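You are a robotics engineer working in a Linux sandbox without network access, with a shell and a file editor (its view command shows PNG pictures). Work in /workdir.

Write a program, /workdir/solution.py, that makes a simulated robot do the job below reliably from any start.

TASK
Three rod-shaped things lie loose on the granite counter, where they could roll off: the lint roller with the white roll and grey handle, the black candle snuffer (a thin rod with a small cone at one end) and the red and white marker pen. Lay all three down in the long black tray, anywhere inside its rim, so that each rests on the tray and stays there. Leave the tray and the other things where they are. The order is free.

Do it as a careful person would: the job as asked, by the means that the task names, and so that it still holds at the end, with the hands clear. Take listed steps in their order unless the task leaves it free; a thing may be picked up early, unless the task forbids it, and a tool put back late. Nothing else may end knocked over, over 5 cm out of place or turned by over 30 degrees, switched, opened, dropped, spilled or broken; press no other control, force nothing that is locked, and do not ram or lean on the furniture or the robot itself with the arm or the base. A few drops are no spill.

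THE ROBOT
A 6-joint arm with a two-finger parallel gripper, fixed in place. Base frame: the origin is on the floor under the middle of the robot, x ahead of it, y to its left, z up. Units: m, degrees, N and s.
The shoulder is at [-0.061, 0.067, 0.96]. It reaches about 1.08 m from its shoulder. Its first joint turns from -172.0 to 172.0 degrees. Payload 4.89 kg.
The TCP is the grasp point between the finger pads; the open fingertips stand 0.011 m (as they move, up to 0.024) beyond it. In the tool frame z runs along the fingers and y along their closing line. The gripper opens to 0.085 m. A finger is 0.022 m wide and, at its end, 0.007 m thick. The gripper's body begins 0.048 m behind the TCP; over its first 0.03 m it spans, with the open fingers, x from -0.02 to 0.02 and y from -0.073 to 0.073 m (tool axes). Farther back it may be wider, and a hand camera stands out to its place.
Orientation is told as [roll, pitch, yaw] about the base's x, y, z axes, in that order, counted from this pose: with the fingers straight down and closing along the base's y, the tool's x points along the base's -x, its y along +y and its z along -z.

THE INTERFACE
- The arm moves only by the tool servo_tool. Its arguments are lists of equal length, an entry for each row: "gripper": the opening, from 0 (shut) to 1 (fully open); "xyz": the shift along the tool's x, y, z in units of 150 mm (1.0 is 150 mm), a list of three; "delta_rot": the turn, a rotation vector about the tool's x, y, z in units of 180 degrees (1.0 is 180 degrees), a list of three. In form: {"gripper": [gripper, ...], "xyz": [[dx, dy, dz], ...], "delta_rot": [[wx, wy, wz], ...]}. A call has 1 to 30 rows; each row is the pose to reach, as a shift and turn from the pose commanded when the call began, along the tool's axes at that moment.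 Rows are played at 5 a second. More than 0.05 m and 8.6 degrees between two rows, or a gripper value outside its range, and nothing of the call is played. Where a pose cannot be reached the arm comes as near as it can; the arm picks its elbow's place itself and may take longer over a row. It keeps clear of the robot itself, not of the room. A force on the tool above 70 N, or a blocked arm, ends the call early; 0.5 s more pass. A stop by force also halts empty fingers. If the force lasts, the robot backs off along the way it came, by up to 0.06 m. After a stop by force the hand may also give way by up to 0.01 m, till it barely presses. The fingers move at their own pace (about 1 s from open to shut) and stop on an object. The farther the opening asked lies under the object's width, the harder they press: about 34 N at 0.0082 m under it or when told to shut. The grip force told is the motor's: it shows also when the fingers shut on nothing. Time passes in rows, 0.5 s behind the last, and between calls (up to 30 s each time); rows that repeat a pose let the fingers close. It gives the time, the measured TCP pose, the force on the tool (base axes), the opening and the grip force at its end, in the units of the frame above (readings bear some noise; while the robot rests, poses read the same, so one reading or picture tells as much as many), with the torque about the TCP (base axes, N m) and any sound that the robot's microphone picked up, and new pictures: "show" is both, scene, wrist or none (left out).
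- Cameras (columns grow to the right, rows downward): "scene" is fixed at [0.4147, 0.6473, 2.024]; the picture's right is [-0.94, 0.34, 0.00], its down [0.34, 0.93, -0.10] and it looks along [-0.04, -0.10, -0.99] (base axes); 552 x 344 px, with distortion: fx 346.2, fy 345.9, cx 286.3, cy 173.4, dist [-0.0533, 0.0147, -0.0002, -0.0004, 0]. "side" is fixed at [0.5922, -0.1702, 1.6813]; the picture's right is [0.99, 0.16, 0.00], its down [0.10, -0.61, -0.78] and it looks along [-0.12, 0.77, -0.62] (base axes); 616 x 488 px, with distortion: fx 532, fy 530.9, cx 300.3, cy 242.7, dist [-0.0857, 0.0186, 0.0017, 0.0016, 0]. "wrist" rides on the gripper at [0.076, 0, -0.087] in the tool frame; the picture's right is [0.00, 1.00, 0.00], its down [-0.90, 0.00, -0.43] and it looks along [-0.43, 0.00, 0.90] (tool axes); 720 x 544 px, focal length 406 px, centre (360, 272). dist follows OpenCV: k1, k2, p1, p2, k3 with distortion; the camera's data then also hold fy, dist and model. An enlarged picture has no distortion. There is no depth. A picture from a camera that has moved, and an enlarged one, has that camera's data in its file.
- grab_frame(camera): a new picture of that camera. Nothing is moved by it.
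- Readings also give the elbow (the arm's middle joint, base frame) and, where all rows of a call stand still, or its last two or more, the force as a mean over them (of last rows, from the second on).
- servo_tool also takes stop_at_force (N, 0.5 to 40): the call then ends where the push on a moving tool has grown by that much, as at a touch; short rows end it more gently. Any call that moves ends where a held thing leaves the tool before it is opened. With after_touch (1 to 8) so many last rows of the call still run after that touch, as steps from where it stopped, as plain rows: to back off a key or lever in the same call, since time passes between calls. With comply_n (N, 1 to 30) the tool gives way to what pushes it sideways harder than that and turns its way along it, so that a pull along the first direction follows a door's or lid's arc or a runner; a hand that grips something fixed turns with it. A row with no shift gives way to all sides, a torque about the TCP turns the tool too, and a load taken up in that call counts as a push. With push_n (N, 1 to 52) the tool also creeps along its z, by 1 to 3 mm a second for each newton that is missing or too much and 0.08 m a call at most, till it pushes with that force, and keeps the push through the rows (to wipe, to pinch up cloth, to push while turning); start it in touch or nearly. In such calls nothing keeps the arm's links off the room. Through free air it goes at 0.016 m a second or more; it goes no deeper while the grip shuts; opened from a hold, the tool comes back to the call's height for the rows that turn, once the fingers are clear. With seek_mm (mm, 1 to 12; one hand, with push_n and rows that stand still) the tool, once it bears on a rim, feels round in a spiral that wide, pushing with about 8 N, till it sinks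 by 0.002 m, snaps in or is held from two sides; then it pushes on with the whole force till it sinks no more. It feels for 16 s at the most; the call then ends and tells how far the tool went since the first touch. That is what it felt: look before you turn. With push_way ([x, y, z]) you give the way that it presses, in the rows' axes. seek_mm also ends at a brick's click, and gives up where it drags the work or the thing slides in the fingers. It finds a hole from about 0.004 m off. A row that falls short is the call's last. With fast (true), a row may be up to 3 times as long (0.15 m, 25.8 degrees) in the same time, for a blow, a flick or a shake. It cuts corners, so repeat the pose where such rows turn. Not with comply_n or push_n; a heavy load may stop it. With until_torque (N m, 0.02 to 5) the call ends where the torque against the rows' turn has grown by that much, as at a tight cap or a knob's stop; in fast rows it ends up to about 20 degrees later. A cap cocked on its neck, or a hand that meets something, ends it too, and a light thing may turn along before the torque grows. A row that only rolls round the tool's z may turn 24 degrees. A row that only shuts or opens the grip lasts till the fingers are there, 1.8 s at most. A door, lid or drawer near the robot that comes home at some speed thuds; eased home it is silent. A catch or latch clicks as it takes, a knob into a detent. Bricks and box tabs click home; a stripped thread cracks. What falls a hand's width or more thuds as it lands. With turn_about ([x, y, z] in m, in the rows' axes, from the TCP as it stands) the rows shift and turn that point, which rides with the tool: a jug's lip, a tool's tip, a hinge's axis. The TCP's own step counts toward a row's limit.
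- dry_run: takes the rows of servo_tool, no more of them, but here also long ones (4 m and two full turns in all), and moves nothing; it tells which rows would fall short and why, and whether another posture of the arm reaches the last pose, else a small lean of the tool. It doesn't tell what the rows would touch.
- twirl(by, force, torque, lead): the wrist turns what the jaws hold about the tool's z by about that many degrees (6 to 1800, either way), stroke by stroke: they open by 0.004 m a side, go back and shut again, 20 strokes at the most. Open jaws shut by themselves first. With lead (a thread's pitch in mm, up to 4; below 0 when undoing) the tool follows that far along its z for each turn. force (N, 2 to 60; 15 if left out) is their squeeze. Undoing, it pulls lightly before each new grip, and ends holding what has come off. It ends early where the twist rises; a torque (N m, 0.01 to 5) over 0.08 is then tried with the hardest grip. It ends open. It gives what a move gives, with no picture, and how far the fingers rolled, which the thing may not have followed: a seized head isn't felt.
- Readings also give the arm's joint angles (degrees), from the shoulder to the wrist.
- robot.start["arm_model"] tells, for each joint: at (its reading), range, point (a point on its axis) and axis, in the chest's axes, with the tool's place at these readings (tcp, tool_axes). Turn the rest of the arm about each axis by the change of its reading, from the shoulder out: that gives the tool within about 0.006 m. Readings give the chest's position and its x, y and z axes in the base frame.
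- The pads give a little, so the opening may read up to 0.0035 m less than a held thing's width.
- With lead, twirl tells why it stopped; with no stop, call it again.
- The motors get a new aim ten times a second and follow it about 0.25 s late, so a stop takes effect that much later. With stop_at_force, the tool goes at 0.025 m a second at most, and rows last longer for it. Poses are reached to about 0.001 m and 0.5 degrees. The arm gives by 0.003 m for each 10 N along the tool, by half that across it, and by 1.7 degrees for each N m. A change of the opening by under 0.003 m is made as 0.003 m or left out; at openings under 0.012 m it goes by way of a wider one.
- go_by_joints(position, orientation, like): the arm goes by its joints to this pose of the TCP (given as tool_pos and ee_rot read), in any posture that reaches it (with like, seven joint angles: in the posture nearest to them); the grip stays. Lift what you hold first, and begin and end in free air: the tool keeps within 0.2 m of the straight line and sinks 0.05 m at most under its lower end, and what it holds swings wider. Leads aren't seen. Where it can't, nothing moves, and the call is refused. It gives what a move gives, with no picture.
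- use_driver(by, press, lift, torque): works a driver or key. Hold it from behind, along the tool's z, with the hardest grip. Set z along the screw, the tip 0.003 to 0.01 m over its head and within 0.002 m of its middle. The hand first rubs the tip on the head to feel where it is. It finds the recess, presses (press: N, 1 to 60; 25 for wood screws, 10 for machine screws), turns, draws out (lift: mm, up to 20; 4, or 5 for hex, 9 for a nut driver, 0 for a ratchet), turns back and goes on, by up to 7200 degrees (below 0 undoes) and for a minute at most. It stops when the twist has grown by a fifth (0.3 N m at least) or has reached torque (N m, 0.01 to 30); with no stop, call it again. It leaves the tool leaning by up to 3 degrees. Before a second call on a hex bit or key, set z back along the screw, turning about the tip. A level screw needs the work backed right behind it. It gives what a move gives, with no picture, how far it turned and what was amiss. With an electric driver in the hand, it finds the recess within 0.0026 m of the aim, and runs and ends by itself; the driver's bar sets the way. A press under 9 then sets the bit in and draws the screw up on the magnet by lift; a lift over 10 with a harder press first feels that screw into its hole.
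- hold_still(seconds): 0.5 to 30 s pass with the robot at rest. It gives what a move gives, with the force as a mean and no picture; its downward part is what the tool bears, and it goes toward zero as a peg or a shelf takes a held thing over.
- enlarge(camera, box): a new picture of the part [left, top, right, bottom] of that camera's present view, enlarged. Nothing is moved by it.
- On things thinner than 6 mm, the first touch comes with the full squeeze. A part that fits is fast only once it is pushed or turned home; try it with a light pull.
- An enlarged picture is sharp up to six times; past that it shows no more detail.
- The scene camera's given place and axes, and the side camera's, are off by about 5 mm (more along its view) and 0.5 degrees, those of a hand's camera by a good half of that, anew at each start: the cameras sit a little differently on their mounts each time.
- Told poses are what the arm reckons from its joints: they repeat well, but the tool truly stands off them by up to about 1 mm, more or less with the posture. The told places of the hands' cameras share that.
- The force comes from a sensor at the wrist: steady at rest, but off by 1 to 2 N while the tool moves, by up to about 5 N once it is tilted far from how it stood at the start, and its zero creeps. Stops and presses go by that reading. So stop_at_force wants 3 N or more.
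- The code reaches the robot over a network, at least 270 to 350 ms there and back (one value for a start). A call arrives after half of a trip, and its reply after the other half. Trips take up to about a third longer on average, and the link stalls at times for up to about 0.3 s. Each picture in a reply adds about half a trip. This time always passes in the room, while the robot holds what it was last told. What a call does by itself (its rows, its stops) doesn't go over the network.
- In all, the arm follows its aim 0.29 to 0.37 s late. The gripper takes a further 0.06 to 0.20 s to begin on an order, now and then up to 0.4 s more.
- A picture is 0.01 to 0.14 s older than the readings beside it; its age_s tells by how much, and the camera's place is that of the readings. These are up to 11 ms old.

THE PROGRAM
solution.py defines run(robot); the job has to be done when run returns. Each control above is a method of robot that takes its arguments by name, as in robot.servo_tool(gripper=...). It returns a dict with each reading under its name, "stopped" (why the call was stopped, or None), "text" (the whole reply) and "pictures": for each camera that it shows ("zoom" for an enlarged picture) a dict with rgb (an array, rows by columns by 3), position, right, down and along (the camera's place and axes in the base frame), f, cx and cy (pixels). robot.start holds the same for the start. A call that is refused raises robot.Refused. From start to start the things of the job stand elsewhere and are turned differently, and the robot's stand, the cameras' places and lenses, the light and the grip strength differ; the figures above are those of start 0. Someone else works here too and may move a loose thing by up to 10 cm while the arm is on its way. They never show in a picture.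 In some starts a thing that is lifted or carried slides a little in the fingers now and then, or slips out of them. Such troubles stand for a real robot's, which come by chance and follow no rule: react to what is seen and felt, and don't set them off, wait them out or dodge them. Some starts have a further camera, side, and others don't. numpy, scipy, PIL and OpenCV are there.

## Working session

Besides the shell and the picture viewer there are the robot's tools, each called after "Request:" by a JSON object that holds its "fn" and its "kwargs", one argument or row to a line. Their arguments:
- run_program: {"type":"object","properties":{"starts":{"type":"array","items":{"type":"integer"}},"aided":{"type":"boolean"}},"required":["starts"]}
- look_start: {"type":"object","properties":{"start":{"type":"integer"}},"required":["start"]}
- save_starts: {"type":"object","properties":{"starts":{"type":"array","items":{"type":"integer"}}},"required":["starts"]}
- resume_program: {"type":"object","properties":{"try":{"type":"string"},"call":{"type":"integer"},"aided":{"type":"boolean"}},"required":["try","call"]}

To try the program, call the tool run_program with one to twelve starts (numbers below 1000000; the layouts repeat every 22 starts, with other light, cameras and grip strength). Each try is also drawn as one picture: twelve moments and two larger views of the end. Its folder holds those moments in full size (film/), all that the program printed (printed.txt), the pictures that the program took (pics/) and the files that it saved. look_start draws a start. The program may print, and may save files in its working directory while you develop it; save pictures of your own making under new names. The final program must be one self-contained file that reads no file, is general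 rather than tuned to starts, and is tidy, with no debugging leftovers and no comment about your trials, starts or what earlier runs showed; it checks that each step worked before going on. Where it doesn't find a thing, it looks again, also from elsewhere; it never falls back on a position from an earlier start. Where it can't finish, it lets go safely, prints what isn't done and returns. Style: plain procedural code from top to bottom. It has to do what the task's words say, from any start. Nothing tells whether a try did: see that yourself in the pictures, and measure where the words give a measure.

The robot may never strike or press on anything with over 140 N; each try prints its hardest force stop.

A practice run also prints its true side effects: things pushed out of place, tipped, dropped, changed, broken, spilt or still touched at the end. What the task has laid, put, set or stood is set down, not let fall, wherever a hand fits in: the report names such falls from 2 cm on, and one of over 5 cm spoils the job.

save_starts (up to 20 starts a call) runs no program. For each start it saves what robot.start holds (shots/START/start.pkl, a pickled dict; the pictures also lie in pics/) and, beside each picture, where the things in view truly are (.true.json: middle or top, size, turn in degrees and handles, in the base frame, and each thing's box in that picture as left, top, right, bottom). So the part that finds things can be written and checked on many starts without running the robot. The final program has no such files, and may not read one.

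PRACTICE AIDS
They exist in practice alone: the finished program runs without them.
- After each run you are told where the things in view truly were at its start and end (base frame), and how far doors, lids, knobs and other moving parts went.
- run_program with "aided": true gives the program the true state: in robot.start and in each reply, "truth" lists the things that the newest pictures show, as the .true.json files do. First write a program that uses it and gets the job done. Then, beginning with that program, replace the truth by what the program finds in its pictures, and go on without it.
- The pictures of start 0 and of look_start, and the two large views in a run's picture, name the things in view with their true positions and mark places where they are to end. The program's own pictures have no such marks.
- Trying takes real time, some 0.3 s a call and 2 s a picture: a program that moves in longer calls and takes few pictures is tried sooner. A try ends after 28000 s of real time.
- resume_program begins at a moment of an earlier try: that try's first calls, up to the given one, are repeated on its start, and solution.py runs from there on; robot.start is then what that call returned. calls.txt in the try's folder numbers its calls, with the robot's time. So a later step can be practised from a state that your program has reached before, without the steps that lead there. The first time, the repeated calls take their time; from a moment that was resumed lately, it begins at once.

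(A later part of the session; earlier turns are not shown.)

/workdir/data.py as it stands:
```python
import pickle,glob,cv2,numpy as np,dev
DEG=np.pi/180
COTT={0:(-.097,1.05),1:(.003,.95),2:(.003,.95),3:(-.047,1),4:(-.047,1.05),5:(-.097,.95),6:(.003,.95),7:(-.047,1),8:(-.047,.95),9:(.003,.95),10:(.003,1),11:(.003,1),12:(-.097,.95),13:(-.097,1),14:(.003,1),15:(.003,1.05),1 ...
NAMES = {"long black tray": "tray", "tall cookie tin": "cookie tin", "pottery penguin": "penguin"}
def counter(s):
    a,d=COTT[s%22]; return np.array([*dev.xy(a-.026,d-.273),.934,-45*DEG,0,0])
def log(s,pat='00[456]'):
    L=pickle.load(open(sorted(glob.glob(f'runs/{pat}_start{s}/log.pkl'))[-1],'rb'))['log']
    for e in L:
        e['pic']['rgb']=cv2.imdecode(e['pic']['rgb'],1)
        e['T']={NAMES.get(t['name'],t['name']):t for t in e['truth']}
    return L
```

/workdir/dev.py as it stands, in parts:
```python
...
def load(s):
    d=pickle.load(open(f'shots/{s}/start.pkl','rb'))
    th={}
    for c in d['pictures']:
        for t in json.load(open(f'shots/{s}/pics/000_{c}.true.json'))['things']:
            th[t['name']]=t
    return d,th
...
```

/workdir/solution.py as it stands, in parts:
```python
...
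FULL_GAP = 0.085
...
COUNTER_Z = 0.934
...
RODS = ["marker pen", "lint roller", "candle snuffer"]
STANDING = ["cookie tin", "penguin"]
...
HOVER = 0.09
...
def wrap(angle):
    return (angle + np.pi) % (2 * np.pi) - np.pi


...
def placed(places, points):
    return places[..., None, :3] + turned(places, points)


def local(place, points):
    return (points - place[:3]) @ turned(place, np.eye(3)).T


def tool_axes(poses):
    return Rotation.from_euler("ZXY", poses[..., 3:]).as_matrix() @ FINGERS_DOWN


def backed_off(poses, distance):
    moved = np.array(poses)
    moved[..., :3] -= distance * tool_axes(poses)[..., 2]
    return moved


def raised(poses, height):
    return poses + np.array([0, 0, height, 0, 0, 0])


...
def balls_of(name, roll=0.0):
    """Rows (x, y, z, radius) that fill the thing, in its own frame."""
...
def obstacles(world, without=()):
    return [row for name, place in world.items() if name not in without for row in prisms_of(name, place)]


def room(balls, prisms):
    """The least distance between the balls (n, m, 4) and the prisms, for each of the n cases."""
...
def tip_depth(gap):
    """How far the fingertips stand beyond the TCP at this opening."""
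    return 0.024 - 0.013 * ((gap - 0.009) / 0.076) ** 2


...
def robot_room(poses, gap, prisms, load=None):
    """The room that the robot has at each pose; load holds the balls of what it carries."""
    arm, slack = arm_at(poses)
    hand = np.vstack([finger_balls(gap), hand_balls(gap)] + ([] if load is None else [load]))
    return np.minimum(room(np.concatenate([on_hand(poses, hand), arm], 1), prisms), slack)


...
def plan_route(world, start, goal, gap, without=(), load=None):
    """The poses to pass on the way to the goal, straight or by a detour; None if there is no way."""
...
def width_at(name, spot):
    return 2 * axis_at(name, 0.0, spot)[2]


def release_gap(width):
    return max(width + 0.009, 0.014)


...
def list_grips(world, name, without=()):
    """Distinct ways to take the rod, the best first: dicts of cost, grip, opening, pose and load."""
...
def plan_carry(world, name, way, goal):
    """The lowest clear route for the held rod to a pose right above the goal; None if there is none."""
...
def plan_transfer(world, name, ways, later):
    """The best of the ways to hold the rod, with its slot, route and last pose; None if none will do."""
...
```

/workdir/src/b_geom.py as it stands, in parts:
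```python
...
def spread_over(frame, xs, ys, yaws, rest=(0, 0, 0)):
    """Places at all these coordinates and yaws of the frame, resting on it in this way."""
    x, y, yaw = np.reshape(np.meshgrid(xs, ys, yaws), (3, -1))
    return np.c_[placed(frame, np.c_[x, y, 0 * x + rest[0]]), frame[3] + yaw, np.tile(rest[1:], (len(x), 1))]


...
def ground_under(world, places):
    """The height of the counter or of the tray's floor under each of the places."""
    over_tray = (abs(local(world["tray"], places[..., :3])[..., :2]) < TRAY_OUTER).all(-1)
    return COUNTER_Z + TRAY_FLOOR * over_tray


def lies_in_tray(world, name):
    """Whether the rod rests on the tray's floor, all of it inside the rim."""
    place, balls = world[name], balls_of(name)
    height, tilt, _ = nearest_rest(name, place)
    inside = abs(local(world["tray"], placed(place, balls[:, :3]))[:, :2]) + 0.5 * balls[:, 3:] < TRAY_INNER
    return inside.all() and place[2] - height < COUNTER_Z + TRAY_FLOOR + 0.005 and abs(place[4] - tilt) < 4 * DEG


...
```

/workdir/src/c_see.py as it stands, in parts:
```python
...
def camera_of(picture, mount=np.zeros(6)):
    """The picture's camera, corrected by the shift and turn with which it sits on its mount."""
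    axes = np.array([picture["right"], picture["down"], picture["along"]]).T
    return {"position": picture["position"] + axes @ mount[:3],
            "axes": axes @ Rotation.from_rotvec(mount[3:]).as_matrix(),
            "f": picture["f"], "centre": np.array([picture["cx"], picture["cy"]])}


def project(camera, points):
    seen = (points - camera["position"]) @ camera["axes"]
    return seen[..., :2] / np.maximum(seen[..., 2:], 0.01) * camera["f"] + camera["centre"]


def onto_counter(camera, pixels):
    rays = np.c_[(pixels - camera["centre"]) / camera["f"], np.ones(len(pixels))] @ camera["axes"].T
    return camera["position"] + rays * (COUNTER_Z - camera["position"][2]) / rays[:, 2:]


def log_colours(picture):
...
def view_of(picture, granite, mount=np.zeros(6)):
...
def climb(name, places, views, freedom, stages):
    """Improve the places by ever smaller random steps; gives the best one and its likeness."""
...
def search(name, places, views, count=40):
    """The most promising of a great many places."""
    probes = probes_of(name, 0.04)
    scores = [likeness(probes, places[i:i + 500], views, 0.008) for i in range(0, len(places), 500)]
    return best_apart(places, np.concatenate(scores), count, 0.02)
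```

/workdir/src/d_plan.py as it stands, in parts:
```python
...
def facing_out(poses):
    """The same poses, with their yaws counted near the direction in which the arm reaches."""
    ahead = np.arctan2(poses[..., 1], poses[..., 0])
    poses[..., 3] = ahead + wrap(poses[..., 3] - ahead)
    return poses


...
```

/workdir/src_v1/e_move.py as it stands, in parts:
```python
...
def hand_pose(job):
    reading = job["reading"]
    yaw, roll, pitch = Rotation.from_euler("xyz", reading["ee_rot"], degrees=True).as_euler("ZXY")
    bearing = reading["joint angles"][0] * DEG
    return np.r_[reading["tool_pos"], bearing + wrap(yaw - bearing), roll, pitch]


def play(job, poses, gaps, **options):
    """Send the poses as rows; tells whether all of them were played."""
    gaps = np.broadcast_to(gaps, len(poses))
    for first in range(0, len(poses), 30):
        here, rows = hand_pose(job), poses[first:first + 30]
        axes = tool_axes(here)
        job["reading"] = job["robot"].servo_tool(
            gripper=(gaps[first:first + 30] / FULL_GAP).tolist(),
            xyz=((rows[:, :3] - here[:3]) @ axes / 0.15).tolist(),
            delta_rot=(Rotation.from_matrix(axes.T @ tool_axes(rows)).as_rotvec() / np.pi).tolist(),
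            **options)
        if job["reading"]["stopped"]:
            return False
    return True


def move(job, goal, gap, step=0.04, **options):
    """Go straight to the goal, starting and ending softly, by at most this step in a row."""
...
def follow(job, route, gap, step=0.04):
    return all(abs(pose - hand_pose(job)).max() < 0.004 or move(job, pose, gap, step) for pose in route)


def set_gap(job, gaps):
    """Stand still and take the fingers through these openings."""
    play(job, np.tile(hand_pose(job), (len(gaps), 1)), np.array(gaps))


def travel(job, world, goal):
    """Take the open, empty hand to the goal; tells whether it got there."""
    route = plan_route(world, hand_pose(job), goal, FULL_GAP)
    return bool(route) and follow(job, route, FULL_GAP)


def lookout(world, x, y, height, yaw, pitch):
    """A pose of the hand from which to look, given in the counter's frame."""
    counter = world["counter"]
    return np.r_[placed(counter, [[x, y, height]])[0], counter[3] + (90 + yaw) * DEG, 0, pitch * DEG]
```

```bash
cd /workdir && export OMP_NUM_THREADS=1 OPENBLAS_NUM_THREADS=1 && python - <<'E'
s=open('src/c_see.py').read()
s+='''

def granite_pairs(pictures, counter):
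    """For each two pictures, the pixels at which they show the same spots of the granite."""
    x, y = np.meshgrid(np.arange(-0.4, 0.55, 0.001), np.arange(0, 0.35, 0.001))
    grid = placed(counter, np.stack([x, y, 0 * x], -1))
    pixels = [np.float32(project(camera_of(picture), grid)) for picture in pictures]
    flats = [cv2.remap(log_colours(picture)[..., 0], at, None, cv2.INTER_CUBIC) for picture, at in zip(pictures, pixels)]
    flats = [flat - cv2.GaussianBlur(flat, (0, 0), 6) for flat in flats]
    for i, j in itertools.combinations(range(len(pictures)), 2):
        pairs = []
        for row, column in itertools.product(*(range(36, size - 36, 25) for size in x.shape)):
            patch = flats[i][row - 16:row + 17, column - 16:column + 17]
            if 0.03 < patch.std() < 0.3:
                match = cv2.matchTemplate(flats[j][row - 36:row + 37, column - 36:column + 37], patch, cv2.TM_CCOEFF_NORMED)
                _, best, _, (right, down) = cv2.minMaxLoc(match)
                if best > 0.85:
                    pairs.append([pixels[i][row, column], pixels[j][row + down - 20, column + right - 20]])
        if pairs:
            yield pictures[i], pictures[j], *np.swapaxes(pairs, 0, 1)


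def calibrate(pictures, counter):
    """How the hand's camera sits on its mount: so that all pictures agree on where the granite's spots are."""
    pairs = list(granite_pairs(pictures, counter))

    def misses(mount):
        apart = [onto_counter(camera_of(one, mount), here) - onto_counter(camera_of(other, mount), there)
                 for one, other, here, there in pairs]
        return np.concatenate([0.2 * mount] + [miss[:, :2].ravel() for miss in apart])

    return least_squares(misses, np.zeros(6), loss="cauchy", f_scale=0.0007, x_scale=0.003, gtol=None).x
'''
open('src/c_see.py','w').write(s)
s=open('src/e_move.py').read()
s=s.replace('''        job["reading"] = job["robot"].servo_tool(
            gripper=(gaps[first:first + 30] / FULL_GAP).tolist(),
            xyz=((rows[:, :3] - here[:3]) @ axes / 0.15).tolist(),
            delta_rot=(Rotation.from_matrix(axes.T @ tool_axes(rows)).as_rotvec() / np.pi).tolist(),
            **options)
''','''        try:
            job["reading"] = job["robot"].servo_tool(
                gripper=(gaps[first:first + 30] / FULL_GAP).tolist(),
                xyz=((rows[:, :3] - here[:3]) @ axes / 0.15).tolist(),
                delta_rot=(Rotation.from_matrix(axes.T @ tool_axes(rows)).as_rotvec() / np.pi).tolist(),
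                **options)
        except job["robot"].Refused as refusal:
            print("A move was refused:", refusal)
            return False
''')
a=s.index('def lookout')
s=s[:a]+'''def look_from(job, world, x, y, height, yaw, pitch):
    """Take a picture from a pose of the hand that is given in the counter's frame."""
    counter = world["counter"]
    travel(job, world, facing_out(np.r_[placed(counter, [[x, y, height]])[0], counter[3] + (90 + yaw) * DEG, 0, pitch * DEG]))
    return take_picture(job)


def take_picture(job):
    picture = job["robot"].grab_frame(camera="wrist")["pictures"]["wrist"]
    return dict(picture, pose=hand_pose(job), gap=job["reading"]["finger_gap"])
'''
open('src/e_move.py','w').write(s)
E
cat > src/f_job.py <<'E'

# ---------------------------------------------------------------- the job
# The world holds the place of each thing that has been found.


def find_counter(job, world):
    """Place the counter roughly, from the fixed cameras; tells whether it was found."""
    places = np.vstack([spread_over(np.array([0, 0, COUNTER_Z, yaw, 0, 0]), np.arange(-0.5, 0.5, 0.04),
                                    np.arange(0.4, 1.0, 0.025), [0]) for yaw in np.arange(0, 360, 3) * DEG])
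    for camera in ["scene", *job["robot"].start["pictures"]]:
        views = [view_of(job["robot"].grab_frame(camera=camera)["pictures"][camera], GRANITE)]
        place, score = climb("counter", search("counter", places, views), views, [1, 1, 0, 2.5, 0, 0],
                             [(0.016, 40), (0.008, 12), (0.004, 4)])
        if score > 0.5:
            world["counter"] = place
            return True
    return False


def survey(job, world):
    pass


def unchanged(job, world, wanted=None, held=None):
    pass


def next_plan(job, world):
    """The plan for the next rod that can be laid; None if there is none."""
    if "tray" not in world:
        return None
    left = [name for name in RODS if name in world and not (name in job["laid"] and lies_in_tray(world, name))]
    for name in sorted(left, key=lambda name: -ground_under(world, world[name])):
        ways = list_grips(world, name)
        for way, missed in itertools.product(ways, job["missed"]):
            way["cost"] += 2 * (abs(way["pose"] - missed).dot([1, 1, 1, 0.1, 0.1, 0.1]) < 0.015)
        plan = plan_transfer(world, name, ways, [other for other in left if other != name and not lies_in_tray(world, other)])
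        if plan:
            return plan
    return None


def holds(job, plan):
    return abs(job["reading"]["finger_gap"] - plan["width"]) < max(0.3 * plan["width"], 0.003)


def let_go(job, world, gap):
    """Open the fingers a little, draw them back as far as there is room, and open them fully."""
    set_gap(job, [gap, gap])
    here = hand_pose(job)
    ways_out = np.array([backed_off(here, HOVER), backed_off(here, 0.06), raised(here, 0.05), backed_off(here, 0.03)])
    move(job, ways_out[np.minimum(robot_room(ways_out, FULL_GAP, obstacles(world)), 0.006).argmax()], gap, 0.015)
    set_gap(job, [FULL_GAP])


def take(job, world, plan):
    """Go to the rod and grip it; tells whether it is held as planned."""
    name, gap = plan["name"], plan["gap"]
    if travel(job, world, backed_off(plan["pose"], HOVER)) and unchanged(job, world, wanted=name):
        set_gap(job, [gap])
        if move(job, plan["pose"], gap, 0.005, stop_at_force=6) and unchanged(job, world, wanted=name):
            set_gap(job, [0, 0])
            if holds(job, plan) and unchanged(job, world, wanted=name):
                return True
        let_go(job, world, gap)
    job["missed"].append(plan["pose"])
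    return False


def set_down(job, plan, goal):
    """Lower the held rod until it bears; tells whether that was near the goal."""
    move(job, raised(goal, 0.008), 0, 0.005, stop_at_force=4)
    if holds(job, plan):
        move(job, raised(goal, -0.012), 0, 0.001, stop_at_force=3)
    return holds(job, plan) and hand_pose(job)[2] < goal[2] + 0.015


def put_back(job, world, plan):
    """Set the held rod down where it was taken or, with no way back, right below the hand."""
    route = plan_carry(world, dict(plan, pose=hand_pose(job)), plan["pose"])
    if route:
        follow(job, route, 0, 0.025)
    below = hand_pose(job)
    below[2] = plan["pose"][2]
    if holds(job, plan):
        set_down(job, plan, below)


def lay(job, world, plan):
    """Carry the held rod to its slot and set it down; tells whether all went as planned."""
    name = plan["name"]
    job["laid"].discard(name)
    if follow(job, plan["route"], 0, 0.025) and unchanged(job, world, held=name) and set_down(job, plan, plan["goal"]):
        world[name] = plan["slot"]
        job["laid"].add(name)
    elif holds(job, plan):
        put_back(job, world, plan)
    let_go(job, world, release_gap(plan["width"]))
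    return name in job["laid"] and unchanged(job, world)


def run(robot):
    job, world = {"robot": robot, "reading": robot.start, "laid": set(), "missed": []}, {}
    if find_counter(job, world):
        survey(job, world)
        for _ in range(10):
            plan = next_plan(job, world)
            if not plan:
                break
            while plan and take(job, world, plan) and lay(job, world, plan):
                plan = next_plan(job, world)
            survey(job, world)
    for name in RODS:
        if "tray" not in world or name not in world:
            print(f"Not done: the {name if 'tray' in world else 'tray for the ' + name} was not found.")
        else:
            print(f"The {name} lies in the tray." if lies_in_tray(world, name) else f"Not done: the {name} does not lie in the tray.")
E
cat > src/x_log.py <<'E'

import pickle, time
np.set_printoptions(precision=4, suppress=True, linewidth=200)
NAMES = {"long black tray": "tray", "tall cookie tin": "cookie tin", "pottery penguin": "penguin"}
LOG, TAG, TRUTH = [], ["start"], {}


def traced(f, result=True):
    def g(job, *a, **k):
        TAG.append(f.__name__ + " " + str(k.get("wanted") or k.get("held") or "")); t = time.process_time()
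        out = f(job, *a, **k)
        TAG.pop(); r = job["reading"]
        shown = out if not isinstance(out, dict) else {q: out[q] for q in ("name", "cost", "grip", "gap", "pose", "goal")}
        print(" " * len(TAG) + f"[{r['time_s']}] {f.__name__} {k} -> {shown} | gap {r['finger_gap']} F {r['contact_force']} z {r['tool_pos'][2]} cpu {time.process_time() - t:.1f}")
        return out
    return g


_take_picture, _play, _run = take_picture, play, run


def take_picture(job):
    r = job["robot"].grab_frame(camera="wrist")
    p = dict(r["pictures"]["wrist"], pose=hand_pose(job), gap=job["reading"]["finger_gap"])
    TRUTH.update({NAMES.get(t["name"], t["name"]): t for t in r.get("truth", [])})
    LOG.append(dict(tag=TAG[-1], pic=dict(p, rgb=cv2.imencode(".png", p["rgb"])[1]), truth=r.get("truth", []), pose=p["pose"], gap=p["gap"],
                    world={k: np.array(v) for k, v in WORLD[0].items()}))
    return p


def play(job, poses, gaps, **options):
    out = _play(job, poses, gaps, **options)
    if not out:
        print("      stopped:", job["reading"]["stopped"], job["reading"]["contact_force"], "short by", (poses[-1] - hand_pose(job))[:3])
    return out


WORLD = [{}]
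_find_counter = find_counter


def find_counter(job, world):
    WORLD[0] = world
    return _find_counter(job, world)


def run(robot):
    global survey, unchanged, next_plan, take, lay, set_down, put_back
    survey, unchanged, next_plan, take, lay, set_down, put_back = map(traced, (survey, unchanged, next_plan, take, lay, set_down, put_back))
    try:
        _run(robot)
    finally:
        pickle.dump(dict(log=LOG, world=WORLD[0]), open("log.pkl", "wb"))
E
cat > src/y_truth.py <<'E'


def true_place(n):
    t = TRUTH[n]
    lvl = .934 if n not in RODS or t['centre'][2] < {'marker pen': .945, 'lint roller': .962, 'candle snuffer': .958}[n] else .938
    return np.array([*t['centre'][:2], lvl + (RESTS[n][0][0] if n in RESTS else 0), t['yaw'] * DEG, 0, 0])


def survey(job, world):
    pictures = [look_from(job, world, *spot) for spot in LOOKOUTS]
    if "mount" not in job:
        job["mount"] = calibrate(pictures, world["counter"])
        print("mount", job["mount"] * 1000)
        views = [view_of(p, GRANITE, job["mount"]) for p in pictures]
        world["counter"], _ = climb("counter", spread_over(world["counter"], np.arange(-.05, .051, .01), np.arange(-.03, .031, .01), np.arange(-2, 3) * DEG),
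                                    views, [1, 1, 0, 2.5, 0, 0], [(.008, 40), (.004, 12), (.002, 4), (.001, 2)])
    for n in ["tray", *STANDING, *RODS]:
        world[n] = true_place(n)
    if len(job["laid"]) == 3 and int(job["reading"]["time_s"] * 10) % 2:
        [look_from(job, world, *spot) for spot in FURTHER_LOOKOUTS]


def unchanged(job, world, wanted=None, held=None):
    take_picture(job)
    same = True
    for n in ["tray", *STANDING, *RODS]:
        if n != held and n in [NAMES.get(t["name"], t["name"]) for t in LOG[-1]["truth"]]:
            p = true_place(n)
            if np.linalg.norm(p[:2] - world[n][:2]) > .004:
                print("      moved", n, (p - world[n])[:4], TRUTH[n])
                same = False
                world[n] = p
    return same
E
cat > build.sh <<'E'
#!/bin/bash
cd /workdir
( for f in a_head b_geom c_see d_plan e_move f_job "$@"; do cat src/$f.py; [ $f != a_head ] && echo; done ) > solution.py
python -c "import ast;ast.parse(open('solution.py').read())" && wc -l solution.py
E
chmod +x build.sh; ./build.sh x_log y_truth
cat > t_plan.py <<'E'
import time,sys
exec(''.join(open(f'src/{f}.py').read() for f in ('a_head','b_geom','c_see','d_plan','e_move','f_job')))
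import data,pickle
np.set_printoptions(precision=3,suppress=True,linewidth=200)
def true_world(s):
    L=pickle.load(open(data.glob.glob(f'runs/00[456]_start{s}/log.pkl')[-1],'rb'))['log']; T={}
    for e in L[:3]: T.update({data.NAMES.get(t['name'],t['name']):t for t in e['truth']})
    w={'counter':data.counter(s)}
    for n in ['tray',*STANDING,*RODS]: w[n]=np.array([*T[n]['centre'][:2],.934+(RESTS[n][0][0] if n in RESTS else 0),T[n]['yaw']*DEG,0,0])
    return w
if __name__=='__main__':
  for s in map(int,sys.argv[1:]):
    w=true_world(s); job={'laid':set(),'missed':[]}
    P=[facing_out(np.r_[placed(w['counter'],[[x,y,h]])[0],w['counter'][3]+(90+yaw)*DEG,0,pi*DEG]) for x,y,h,yaw,pi in LOOKOUTS+FURTHER_LOOKOUTS]
    print(s,'lookout room',robot_room(np.array(P),FULL_GAP,obstacles(w)),[len(plan_route(w,a,b,FULL_GAP) or []) for a,b in zip(P,P[1:])])
    for k in range(4):
        t=time.time(); p=next_plan(job,w)
        if p is None:
            if k<3: print(s,'NONE')
            break
        n=p['name'];g=p['grip']; pose=p['pose']; sl=p['slot']
        print(s,n[:6],f'c={p["cost"]:.1f} s={g[0]:.3f} roll={g[2]/DEG:.0f} pitch={g[3]/DEG:.0f} bite={tip_depth(width_at(n,g[0]))-g[4]:.4f} gap={p["gap"]:.3f} yaw {pose[3]/DEG:.0f}->{p["goal"][3]/DEG:.0f} r{p["goal"][4]/DEG:.0f} slot',local(w['tray'],sl[:3])[:2],f'{wrap(sl[3]-w["tray"][3])/DEG:.0f} h={max(q[2] for q in p["route"])-pose[2]:.3f} n={len(p["route"])} free={room(np.c_[placed(sl,balls_of(n)[:,:3]),balls_of(n)[:,3]][None],obstacles(w,[n]))[0]:.4f} t={time.time()-t:.1f}')
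        w[n]=sl; job['laid'].add(n)
E
(python t_plan.py 0 1 2 3 4 5 6 7 8 9 10 > /tmp/a.txt 2>&1 & python t_plan.py 11 12 13 14 15 16 17 18 19 20 21 > /tmp/b.txt 2>&1; wait; cat /tmp/a.txt /tmp/b.txt)
```

```text
1008 solution.py
0 lookout room [ 0.058  0.031 -0.008  0.009  0.024  0.01   0.044  0.024 -0.023] [1, 1, 1, 1, 1, 1, 1, 1]
0 marker c=5.7 s=0.000 roll=0 pitch=0 bite=0.0070 gap=0.035 yaw 189->141 r0 slot [-0.105  0.018] -174 h=0.040 n=2 free=0.0175 t=2.4
0 lint r c=3.4 s=0.030 roll=21 pitch=10 bite=0.0110 gap=0.069 yaw -45->-45 r0 slot [ 0.058 -0.006] 0 h=0.041 n=4 free=0.0100 t=0.7
0 candle c=3.1 s=0.015 roll=-7 pitch=-10 bite=0.0180 gap=0.023 yaw 137->-46 r-7 slot [-0.066 -0.03 ] 177 h=0.041 n=4 free=0.0092 t=0.3
1 lookout room [0.094 0.081 0.041 0.041 0.045 0.04  0.089 0.07  0.033] [1, 1, 1, 1, 1, 1, 1, 1]
1 marker c=4.2 s=0.000 roll=0 pitch=0 bite=0.0070 gap=0.035 yaw 3->-39 r0 slot [ 0.105 -0.018] 6 h=0.040 n=2 free=0.0175 t=2.6
1 lint r c=2.2 s=0.030 roll=-14 pitch=10 bite=0.0144 gap=0.069 yaw 153->138 r0 slot [-0.058 -0.   ] -177 h=0.040 n=4 free=0.0093 t=0.8
1 candle c=4.4 s=0.015 roll=0 pitch=-10 bite=0.0180 gap=0.023 yaw 135->132 r0 slot [0.066 0.03 ] -3 h=0.110 n=4 free=0.0105 t=0.5
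2 lookout room [0.094 0.081 0.041 0.041 0.045 0.04  0.089 0.07  0.033] [1, 1, 1, 1, 1, 1, 1, 1]
2 marker c=4.5 s=0.000 roll=0 pitch=0 bite=0.0070 gap=0.035 yaw 45->129 r0 slot [-0.105 -0.018] 174 h=0.040 n=2 free=0.0175 t=2.5
2 lint r c=2.4 s=0.030 roll=7 pitch=0 bite=0.0180 gap=0.069 yaw -45->-48 r0 slot [0.058 0.   ] -3 h=0.040 n=4 free=0.0093 t=0.8
2 candle c=3.7 s=0.015 roll=0 pitch=-10 bite=0.0180 gap=0.023 yaw 135->-42 r0 slot [-0.066  0.03 ] -177 h=0.071 n=4 free=0.0105 t=0.5
3 lookout room [0.077 0.057 0.017 0.026 0.036 0.026 0.068 0.048 0.006] [1, 1, 1, 1, 1, 1, 1, 1]
3 marker c=8.3 s=0.000 roll=0 pitch=-20 bite=0.0034 gap=0.035 yaw 67->36 r0 slot [-0.052 -0.018] -6 h=0.040 n=2 free=0.0190 t=2.1
3 lint r c=5.2 s=0.030 roll=14 pitch=-20 bite=0.0131 gap=0.069 yaw 44->39 r0 slot [0.058 0.006] -3 h=0.040 n=2 free=0.0097 t=0.5
3 candle c=5.0 s=0.015 roll=0 pitch=-20 bite=0.0180 gap=0.023 yaw 129->48 r0 slot [-0.066  0.03 ] -174 h=0.071 n=4 free=0.0059 t=0.4
4 lookout room [ 0.059  0.039 -0.001  0.007  0.017  0.005  0.046  0.029 -0.01 ] [1, 1, 1, 1, 1, 1, 1, 1]
4 marker c=4.5 s=0.000 roll=0 pitch=0 bite=0.0070 gap=0.035 yaw -55->-51 r0 slot [-0.105 -0.018] 174 h=0.040 n=2 free=0.0175 t=2.2
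4 lint r c=3.1 s=0.030 roll=-21 pitch=10 bite=0.0110 gap=0.069 yaw 135->132 r0 slot [0.058 0.   ] -3 h=0.041 n=4 free=0.0093 t=0.7
4 candle c=2.7 s=0.015 roll=0 pitch=-10 bite=0.0180 gap=0.023 yaw 139->-42 r0 slot [-0.066  0.03 ] -177 h=0.041 n=4 free=0.0105 t=0.3
5 lookout room [0.094 0.065 0.029 0.047 0.06  0.051 0.088 0.061 0.008] [1, 1, 1, 1, 1, 1, 1, 1]
5 marker c=6.2 s=0.000 roll=7 pitch=0 bite=0.0051 gap=0.026 yaw 58->-39 r-7 slot [ 0.105 -0.018] 6 h=0.040 n=4 free=0.0175 t=2.2
5 lint r c=2.7 s=0.030 roll=0 pitch=-10 bite=0.0180 gap=0.069 yaw 68->-42 r0 slot [-0.058 -0.   ] -177 h=0.040 n=4 free=0.0093 t=0.7
5 candle c=4.4 s=0.015 roll=0 pitch=-10 bite=0.0180 gap=0.023 yaw 135->132 r0 slot [0.066 0.03 ] -3 h=0.110 n=4 free=0.0105 t=0.4
6 lookout room [0.094 0.081 0.041 0.041 0.045 0.04  0.089 0.07  0.033] [1, 1, 1, 1, 1, 1, 1, 1]
6 marker c=4.5 s=0.000 roll=0 pitch=0 bite=0.0070 gap=0.035 yaw 45->129 r0 slot [-0.105 -0.018] 174 h=0.040 n=2 free=0.0175 t=2.1
6 lint r c=2.1 s=0.030 roll=0 pitch=-10 bite=0.0180 gap=0.069 yaw 31->132 r0 slot [0.058 0.   ] -3 h=0.040 n=4 free=0.0093 t=0.7
6 candle c=1.6 s=0.015 roll=0 pitch=0 bite=0.0180 gap=0.023 yaw 143->138 r0 slot [-0.066  0.03 ] -177 h=0.041 n=4 free=0.0105 t=0.3
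7 lookout room [0.077 0.057 0.017 0.026 0.036 0.026 0.068 0.048 0.006] [1, 1, 1, 1, 1, 1, 1, 1]
7 marker c=3.8 s=0.000 roll=0 pitch=0 bite=0.0070 gap=0.035 yaw 132->129 r0 slot [0.105 0.018] 174 h=0.040 n=4 free=0.0163 t=2.4
7 lint r c=2.4 s=0.030 roll=-7 pitch=-10 bite=0.0180 gap=0.069 yaw 127->132 r0 slot [-0.058 -0.   ] 177 h=0.040 n=2 free=0.0086 t=0.6
7 candle c=4.4 s=0.015 roll=0 pitch=-10 bite=0.0180 gap=0.023 yaw 135->138 r0 slot [ 0.066 -0.03 ] 3 h=0.110 n=4 free=0.0105 t=0.4
8 lookout room [0.095 0.074 0.036 0.044 0.053 0.046 0.089 0.066 0.021] [1, 1, 1, 1, 1, 1, 1, 1]
8 marker c=3.9 s=0.000 roll=0 pitch=0 bite=0.0070 gap=0.035 yaw -27->-39 r0 slot [ 0.105 -0.018] 6 h=0.040 n=2 free=0.0175 t=2.4
8 lint r c=2.2 s=0.030 roll=-7 pitch=10 bite=0.0180 gap=0.069 yaw 174->138 r0 slot [-0.058 -0.   ] -177 h=0.040 n=4 free=0.0093 t=0.7
8 candle c=4.4 s=0.015 roll=0 pitch=-10 bite=0.0180 gap=0.023 yaw 135->132 r0 slot [0.066 0.03 ] -3 h=0.110 n=4 free=0.0105 t=0.5
9 lookout room [0.094 0.081 0.041 0.041 0.045 0.04  0.089 0.07  0.033] [1, 1, 1, 1, 1, 1, 1, 1]
9 marker c=5.6 s=0.018 roll=7 pitch=0 bite=0.0051 gap=0.035 yaw 26->-39 r-7 slot [ 0.105 -0.018] 6 h=0.040 n=4 free=0.0175 t=2.3
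9 lint r c=2.7 s=0.030 roll=0 pitch=-10 bite=0.0180 gap=0.069 yaw 46->138 r0 slot [-0.058 -0.   ] -177 h=0.040 n=2 free=0.0093 t=0.7
9 candle c=4.4 s=0.015 roll=0 pitch=-10 bite=0.0180 gap=0.023 yaw 135->132 r0 slot [0.066 0.03 ] -3 h=0.110 n=4 free=0.0105 t=0.4
10 lookout room [0.076 0.064 0.023 0.023 0.028 0.02  0.067 0.052 0.018] [1, 1, 1, 1, 1, 1, 1, 1]
10 marker c=4.1 s=0.000 roll=0 pitch=0 bite=0.0070 gap=0.035 yaw -52->-51 r0 slot [0.105 0.018] -6 h=0.040 n=4 free=0.0175 t=2.4
10 lint r c=2.2 s=0.030 roll=-7 pitch=10 bite=0.0180 gap=0.069 yaw 177->132 r0 slot [-0.058 -0.   ] 177 h=0.040 n=2 free=0.0093 t=0.7
10 candle c=4.4 s=0.015 roll=0 pitch=-10 bite=0.0180 gap=0.023 yaw 135->138 r0 slot [ 0.066 -0.03 ] 3 h=0.110 n=4 free=0.0105 t=0.4
11 lookout room [0.076 0.064 0.023 0.023 0.028 0.02  0.067 0.052 0.018] [1, 1, 1, 1, 1, 1, 1, 1]
11 marker c=8.9 s=0.000 roll=0 pitch=-10 bite=0.0052 gap=0.035 yaw 7->-42 r0 slot [ 0.105 -0.006] -177 h=0.040 n=2 free=0.0161 t=2.3
11 lint r c=6.5 s=0.050 roll=-14 pitch=-10 bite=0.0144 gap=0.069 yaw 48->-39 r14 slot [-0.058  0.012] -174 h=0.040 n=4 free=0.0105 t=0.6
11 candle c=5.9 s=0.015 roll=7 pitch=-10 bite=0.0180 gap=0.023 yaw 51->-44 r7 slot [ 0.033 -0.03 ] -177 h=0.070 n=4 free=0.0046 t=0.4
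12 lookout room [0.094 0.065 0.029 0.047 0.06  0.051 0.088 0.061 0.008] [1, 1, 1, 1, 1, 1, 1, 1]
12 marker c=4.4 s=0.000 roll=0 pitch=0 bite=0.0070 gap=0.035 yaw 45->129 r0 slot [-0.105 -0.018] 174 h=0.040 n=2 free=0.0175 t=2.4
12 lint r c=2.3 s=0.030 roll=7 pitch=0 bite=0.0180 gap=0.069 yaw -45->-48 r0 slot [0.058 0.   ] -3 h=0.040 n=4 free=0.0093 t=0.8
12 candle c=2.5 s=0.015 roll=0 pitch=0 bite=0.0180 gap=0.023 yaw -37->138 r0 slot [-0.066  0.03 ] -177 h=0.041 n=4 free=0.0105 t=0.3
13 lookout room [ 0.077  0.049  0.011  0.028  0.042  0.031  0.066  0.043 -0.007] [1, 1, 1, 1, 1, 1, 1, 1]
13 marker c=4.7 s=0.000 roll=0 pitch=0 bite=0.0070 gap=0.035 yaw 45->129 r0 slot [-0.105 -0.018] 174 h=0.040 n=2 free=0.0175 t=2.4
13 lint r c=2.6 s=0.030 roll=-14 pitch=0 bite=0.0161 gap=0.069 yaw 149->132 r0 slot [0.058 0.   ] -3 h=0.040 n=4 free=0.0093 t=0.8
13 candle c=2.5 s=0.015 roll=0 pitch=0 bite=0.0180 gap=0.023 yaw 131->-42 r0 slot [-0.066  0.03 ] -177 h=0.041 n=4 free=0.0105 t=0.3
14 lookout room [0.076 0.064 0.023 0.023 0.028 0.02  0.067 0.052 0.018] [1, 1, 1, 1, 1, 1, 1, 1]
14 marker c=5.4 s=0.036 roll=7 pitch=0 bite=0.0051 gap=0.036 yaw 45->129 r7 slot [-0.105 -0.018] 174 h=0.040 n=2 free=0.0175 t=2.3
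14 lint r c=2.6 s=0.030 roll=14 pitch=10 bite=0.0144 gap=0.069 yaw -50->-48 r0 slot [0.058 0.   ] -3 h=0.040 n=4 free=0.0093 t=0.7
14 candle c=2.5 s=0.015 roll=0 pitch=0 bite=0.0180 gap=0.023 yaw -27->138 r0 slot [-0.066  0.03 ] -177 h=0.041 n=4 free=0.0105 t=0.3
15 lookout room [ 0.058  0.046  0.004  0.004  0.01  -0.     0.045  0.033  0.001] [1, 1, 1, 1, 1, 1, 1, 1]
15 marker c=5.6 s=0.000 roll=0 pitch=0 bite=0.0070 gap=0.035 yaw -85->-39 r0 slot [ 0.105 -0.018] 6 h=0.040 n=2 free=0.0175 t=2.4
15 lint r c=3.7 s=0.030 roll=-21 pitch=0 bite=0.0127 gap=0.069 yaw 134->-42 r0 slot [-0.058 -0.   ] -177 h=0.040 n=4 free=0.0093 t=0.7
15 candle c=4.7 s=0.035 roll=-7 pitch=10 bite=0.0180 gap=0.023 yaw 137->134 r-7 slot [0.066 0.03 ] -3 h=0.110 n=4 free=0.0105 t=0.4
16 lookout room [ 0.059  0.039 -0.001  0.007  0.017  0.005  0.046  0.029 -0.01 ] [1, 1, 1, 1, 1, 1, 1, 1]
16 marker c=5.8 s=-0.036 roll=7 pitch=0 bite=0.0051 gap=0.035 yaw 45->-39 r7 slot [-0.105  0.018] 6 h=0.040 n=2 free=0.0163 t=2.1
16 lint r c=5.4 s=-0.020 roll=-21 pitch=0 bite=0.0162 gap=0.043 yaw 135->135 r0 slot [ 0.058 -0.006] 0 h=0.070 n=4 free=0.0093 t=0.9
16 candle c=3.0 s=0.015 roll=7 pitch=0 bite=0.0180 gap=0.023 yaw -32->134 r7 slot [-0.066 -0.03 ] 177 h=0.041 n=2 free=0.0092 t=0.2
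17 lookout room [0.095 0.074 0.036 0.044 0.053 0.046 0.089 0.066 0.021] [1, 1, 1, 1, 1, 1, 1, 1]
17 marker c=4.5 s=0.000 roll=0 pitch=0 bite=0.0070 gap=0.035 yaw 144->141 r0 slot [ 0.105 -0.018] -174 h=0.040 n=2 free=0.0163 t=2.3
17 lint r c=2.9 s=0.030 roll=-14 pitch=10 bite=0.0144 gap=0.069 yaw 155->138 r0 slot [-0.058 -0.   ] -177 h=0.040 n=4 free=0.0086 t=0.7
17 candle c=4.4 s=0.035 roll=7 pitch=0 bite=0.0180 gap=0.023 yaw 133->130 r7 slot [0.066 0.03 ] -3 h=0.110 n=4 free=0.0105 t=0.4
18 lookout room [0.094 0.065 0.029 0.047 0.06  0.051 0.088 0.061 0.008] [1, 1, 1, 1, 1, 1, 1, 1]
18 marker c=5.1 s=0.000 roll=7 pitch=0 bite=0.0051 gap=0.035 yaw 45->-39 r-7 slot [ 0.105 -0.018] 6 h=0.040 n=4 free=0.0175 t=2.2
18 lint r c=2.7 s=0.030 roll=0 pitch=0 bite=0.0180 gap=0.069 yaw 43->138 r0 slot [-0.058 -0.   ] -177 h=0.040 n=2 free=0.0093 t=0.7
18 candle c=4.4 s=0.015 roll=0 pitch=-10 bite=0.0180 gap=0.023 yaw 135->132 r0 slot [0.066 0.03 ] -3 h=0.110 n=4 free=0.0105 t=0.4
19 lookout room [ 0.059  0.039 -0.001  0.007  0.017  0.005  0.046  0.029 -0.01 ] [1, 1, 1, 1, 1, 1, 1, 1]
19 marker c=5.9 s=-0.018 roll=0 pitch=-10 bite=0.0052 gap=0.035 yaw 58->-39 r0 slot [-0.105  0.018] 6 h=0.040 n=2 free=0.0163 t=2.1
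19 lint r c=3.3 s=0.030 roll=-21 pitch=0 bite=0.0127 gap=0.069 yaw 135->135 r0 slot [ 0.058 -0.006] 0 h=0.040 n=4 free=0.0093 t=0.7
19 candle c=3.1 s=0.015 roll=-7 pitch=0 bite=0.0180 gap=0.023 yaw 137->-46 r-7 slot [-0.066 -0.03 ] 177 h=0.041 n=4 free=0.0092 t=0.2
20 lookout room [0.077 0.057 0.017 0.026 0.036 0.026 0.068 0.048 0.006] [1, 1, 1, 1, 1, 1, 1, 1]
20 marker c=4.7 s=0.000 roll=0 pitch=0 bite=0.0070 gap=0.035 yaw 23->-39 r0 slot [-0.105  0.018] 6 h=0.040 n=2 free=0.0163 t=2.4
20 lint r c=2.8 s=0.030 roll=7 pitch=10 bite=0.0180 gap=0.069 yaw -45->-42 r0 slot [0.058 0.   ] 3 h=0.040 n=4 free=0.0086 t=0.8
20 candle c=2.7 s=0.015 roll=0 pitch=-10 bite=0.0180 gap=0.023 yaw 135->-48 r0 slot [-0.066 -0.03 ] 177 h=0.041 n=4 free=0.0105 t=0.3
21 lookout room [0.077 0.057 0.017 0.026 0.036 0.026 0.068 0.048 0.006] [1, 1, 1, 1, 1, 1, 1, 1]
21 marker c=4.8 s=0.000 roll=0 pitch=0 bite=0.0070 gap=0.035 yaw 26->-39 r0 slot [-0.105  0.018] 6 h=0.040 n=2 free=0.0163 t=2.4
21 lint r c=2.9 s=0.030 roll=-7 pitch=-10 bite=0.0180 gap=0.069 yaw 135->138 r0 slot [0.058 0.   ] 3 h=0.040 n=4 free=0.0086 t=0.8
21 candle c=2.7 s=0.015 roll=0 pitch=-10 bite=0.0180 gap=0.023 yaw 135->-48 r0 slot [-0.066 -0.03 ] 177 h=0.041 n=4 free=0.0105 t=0.3
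```

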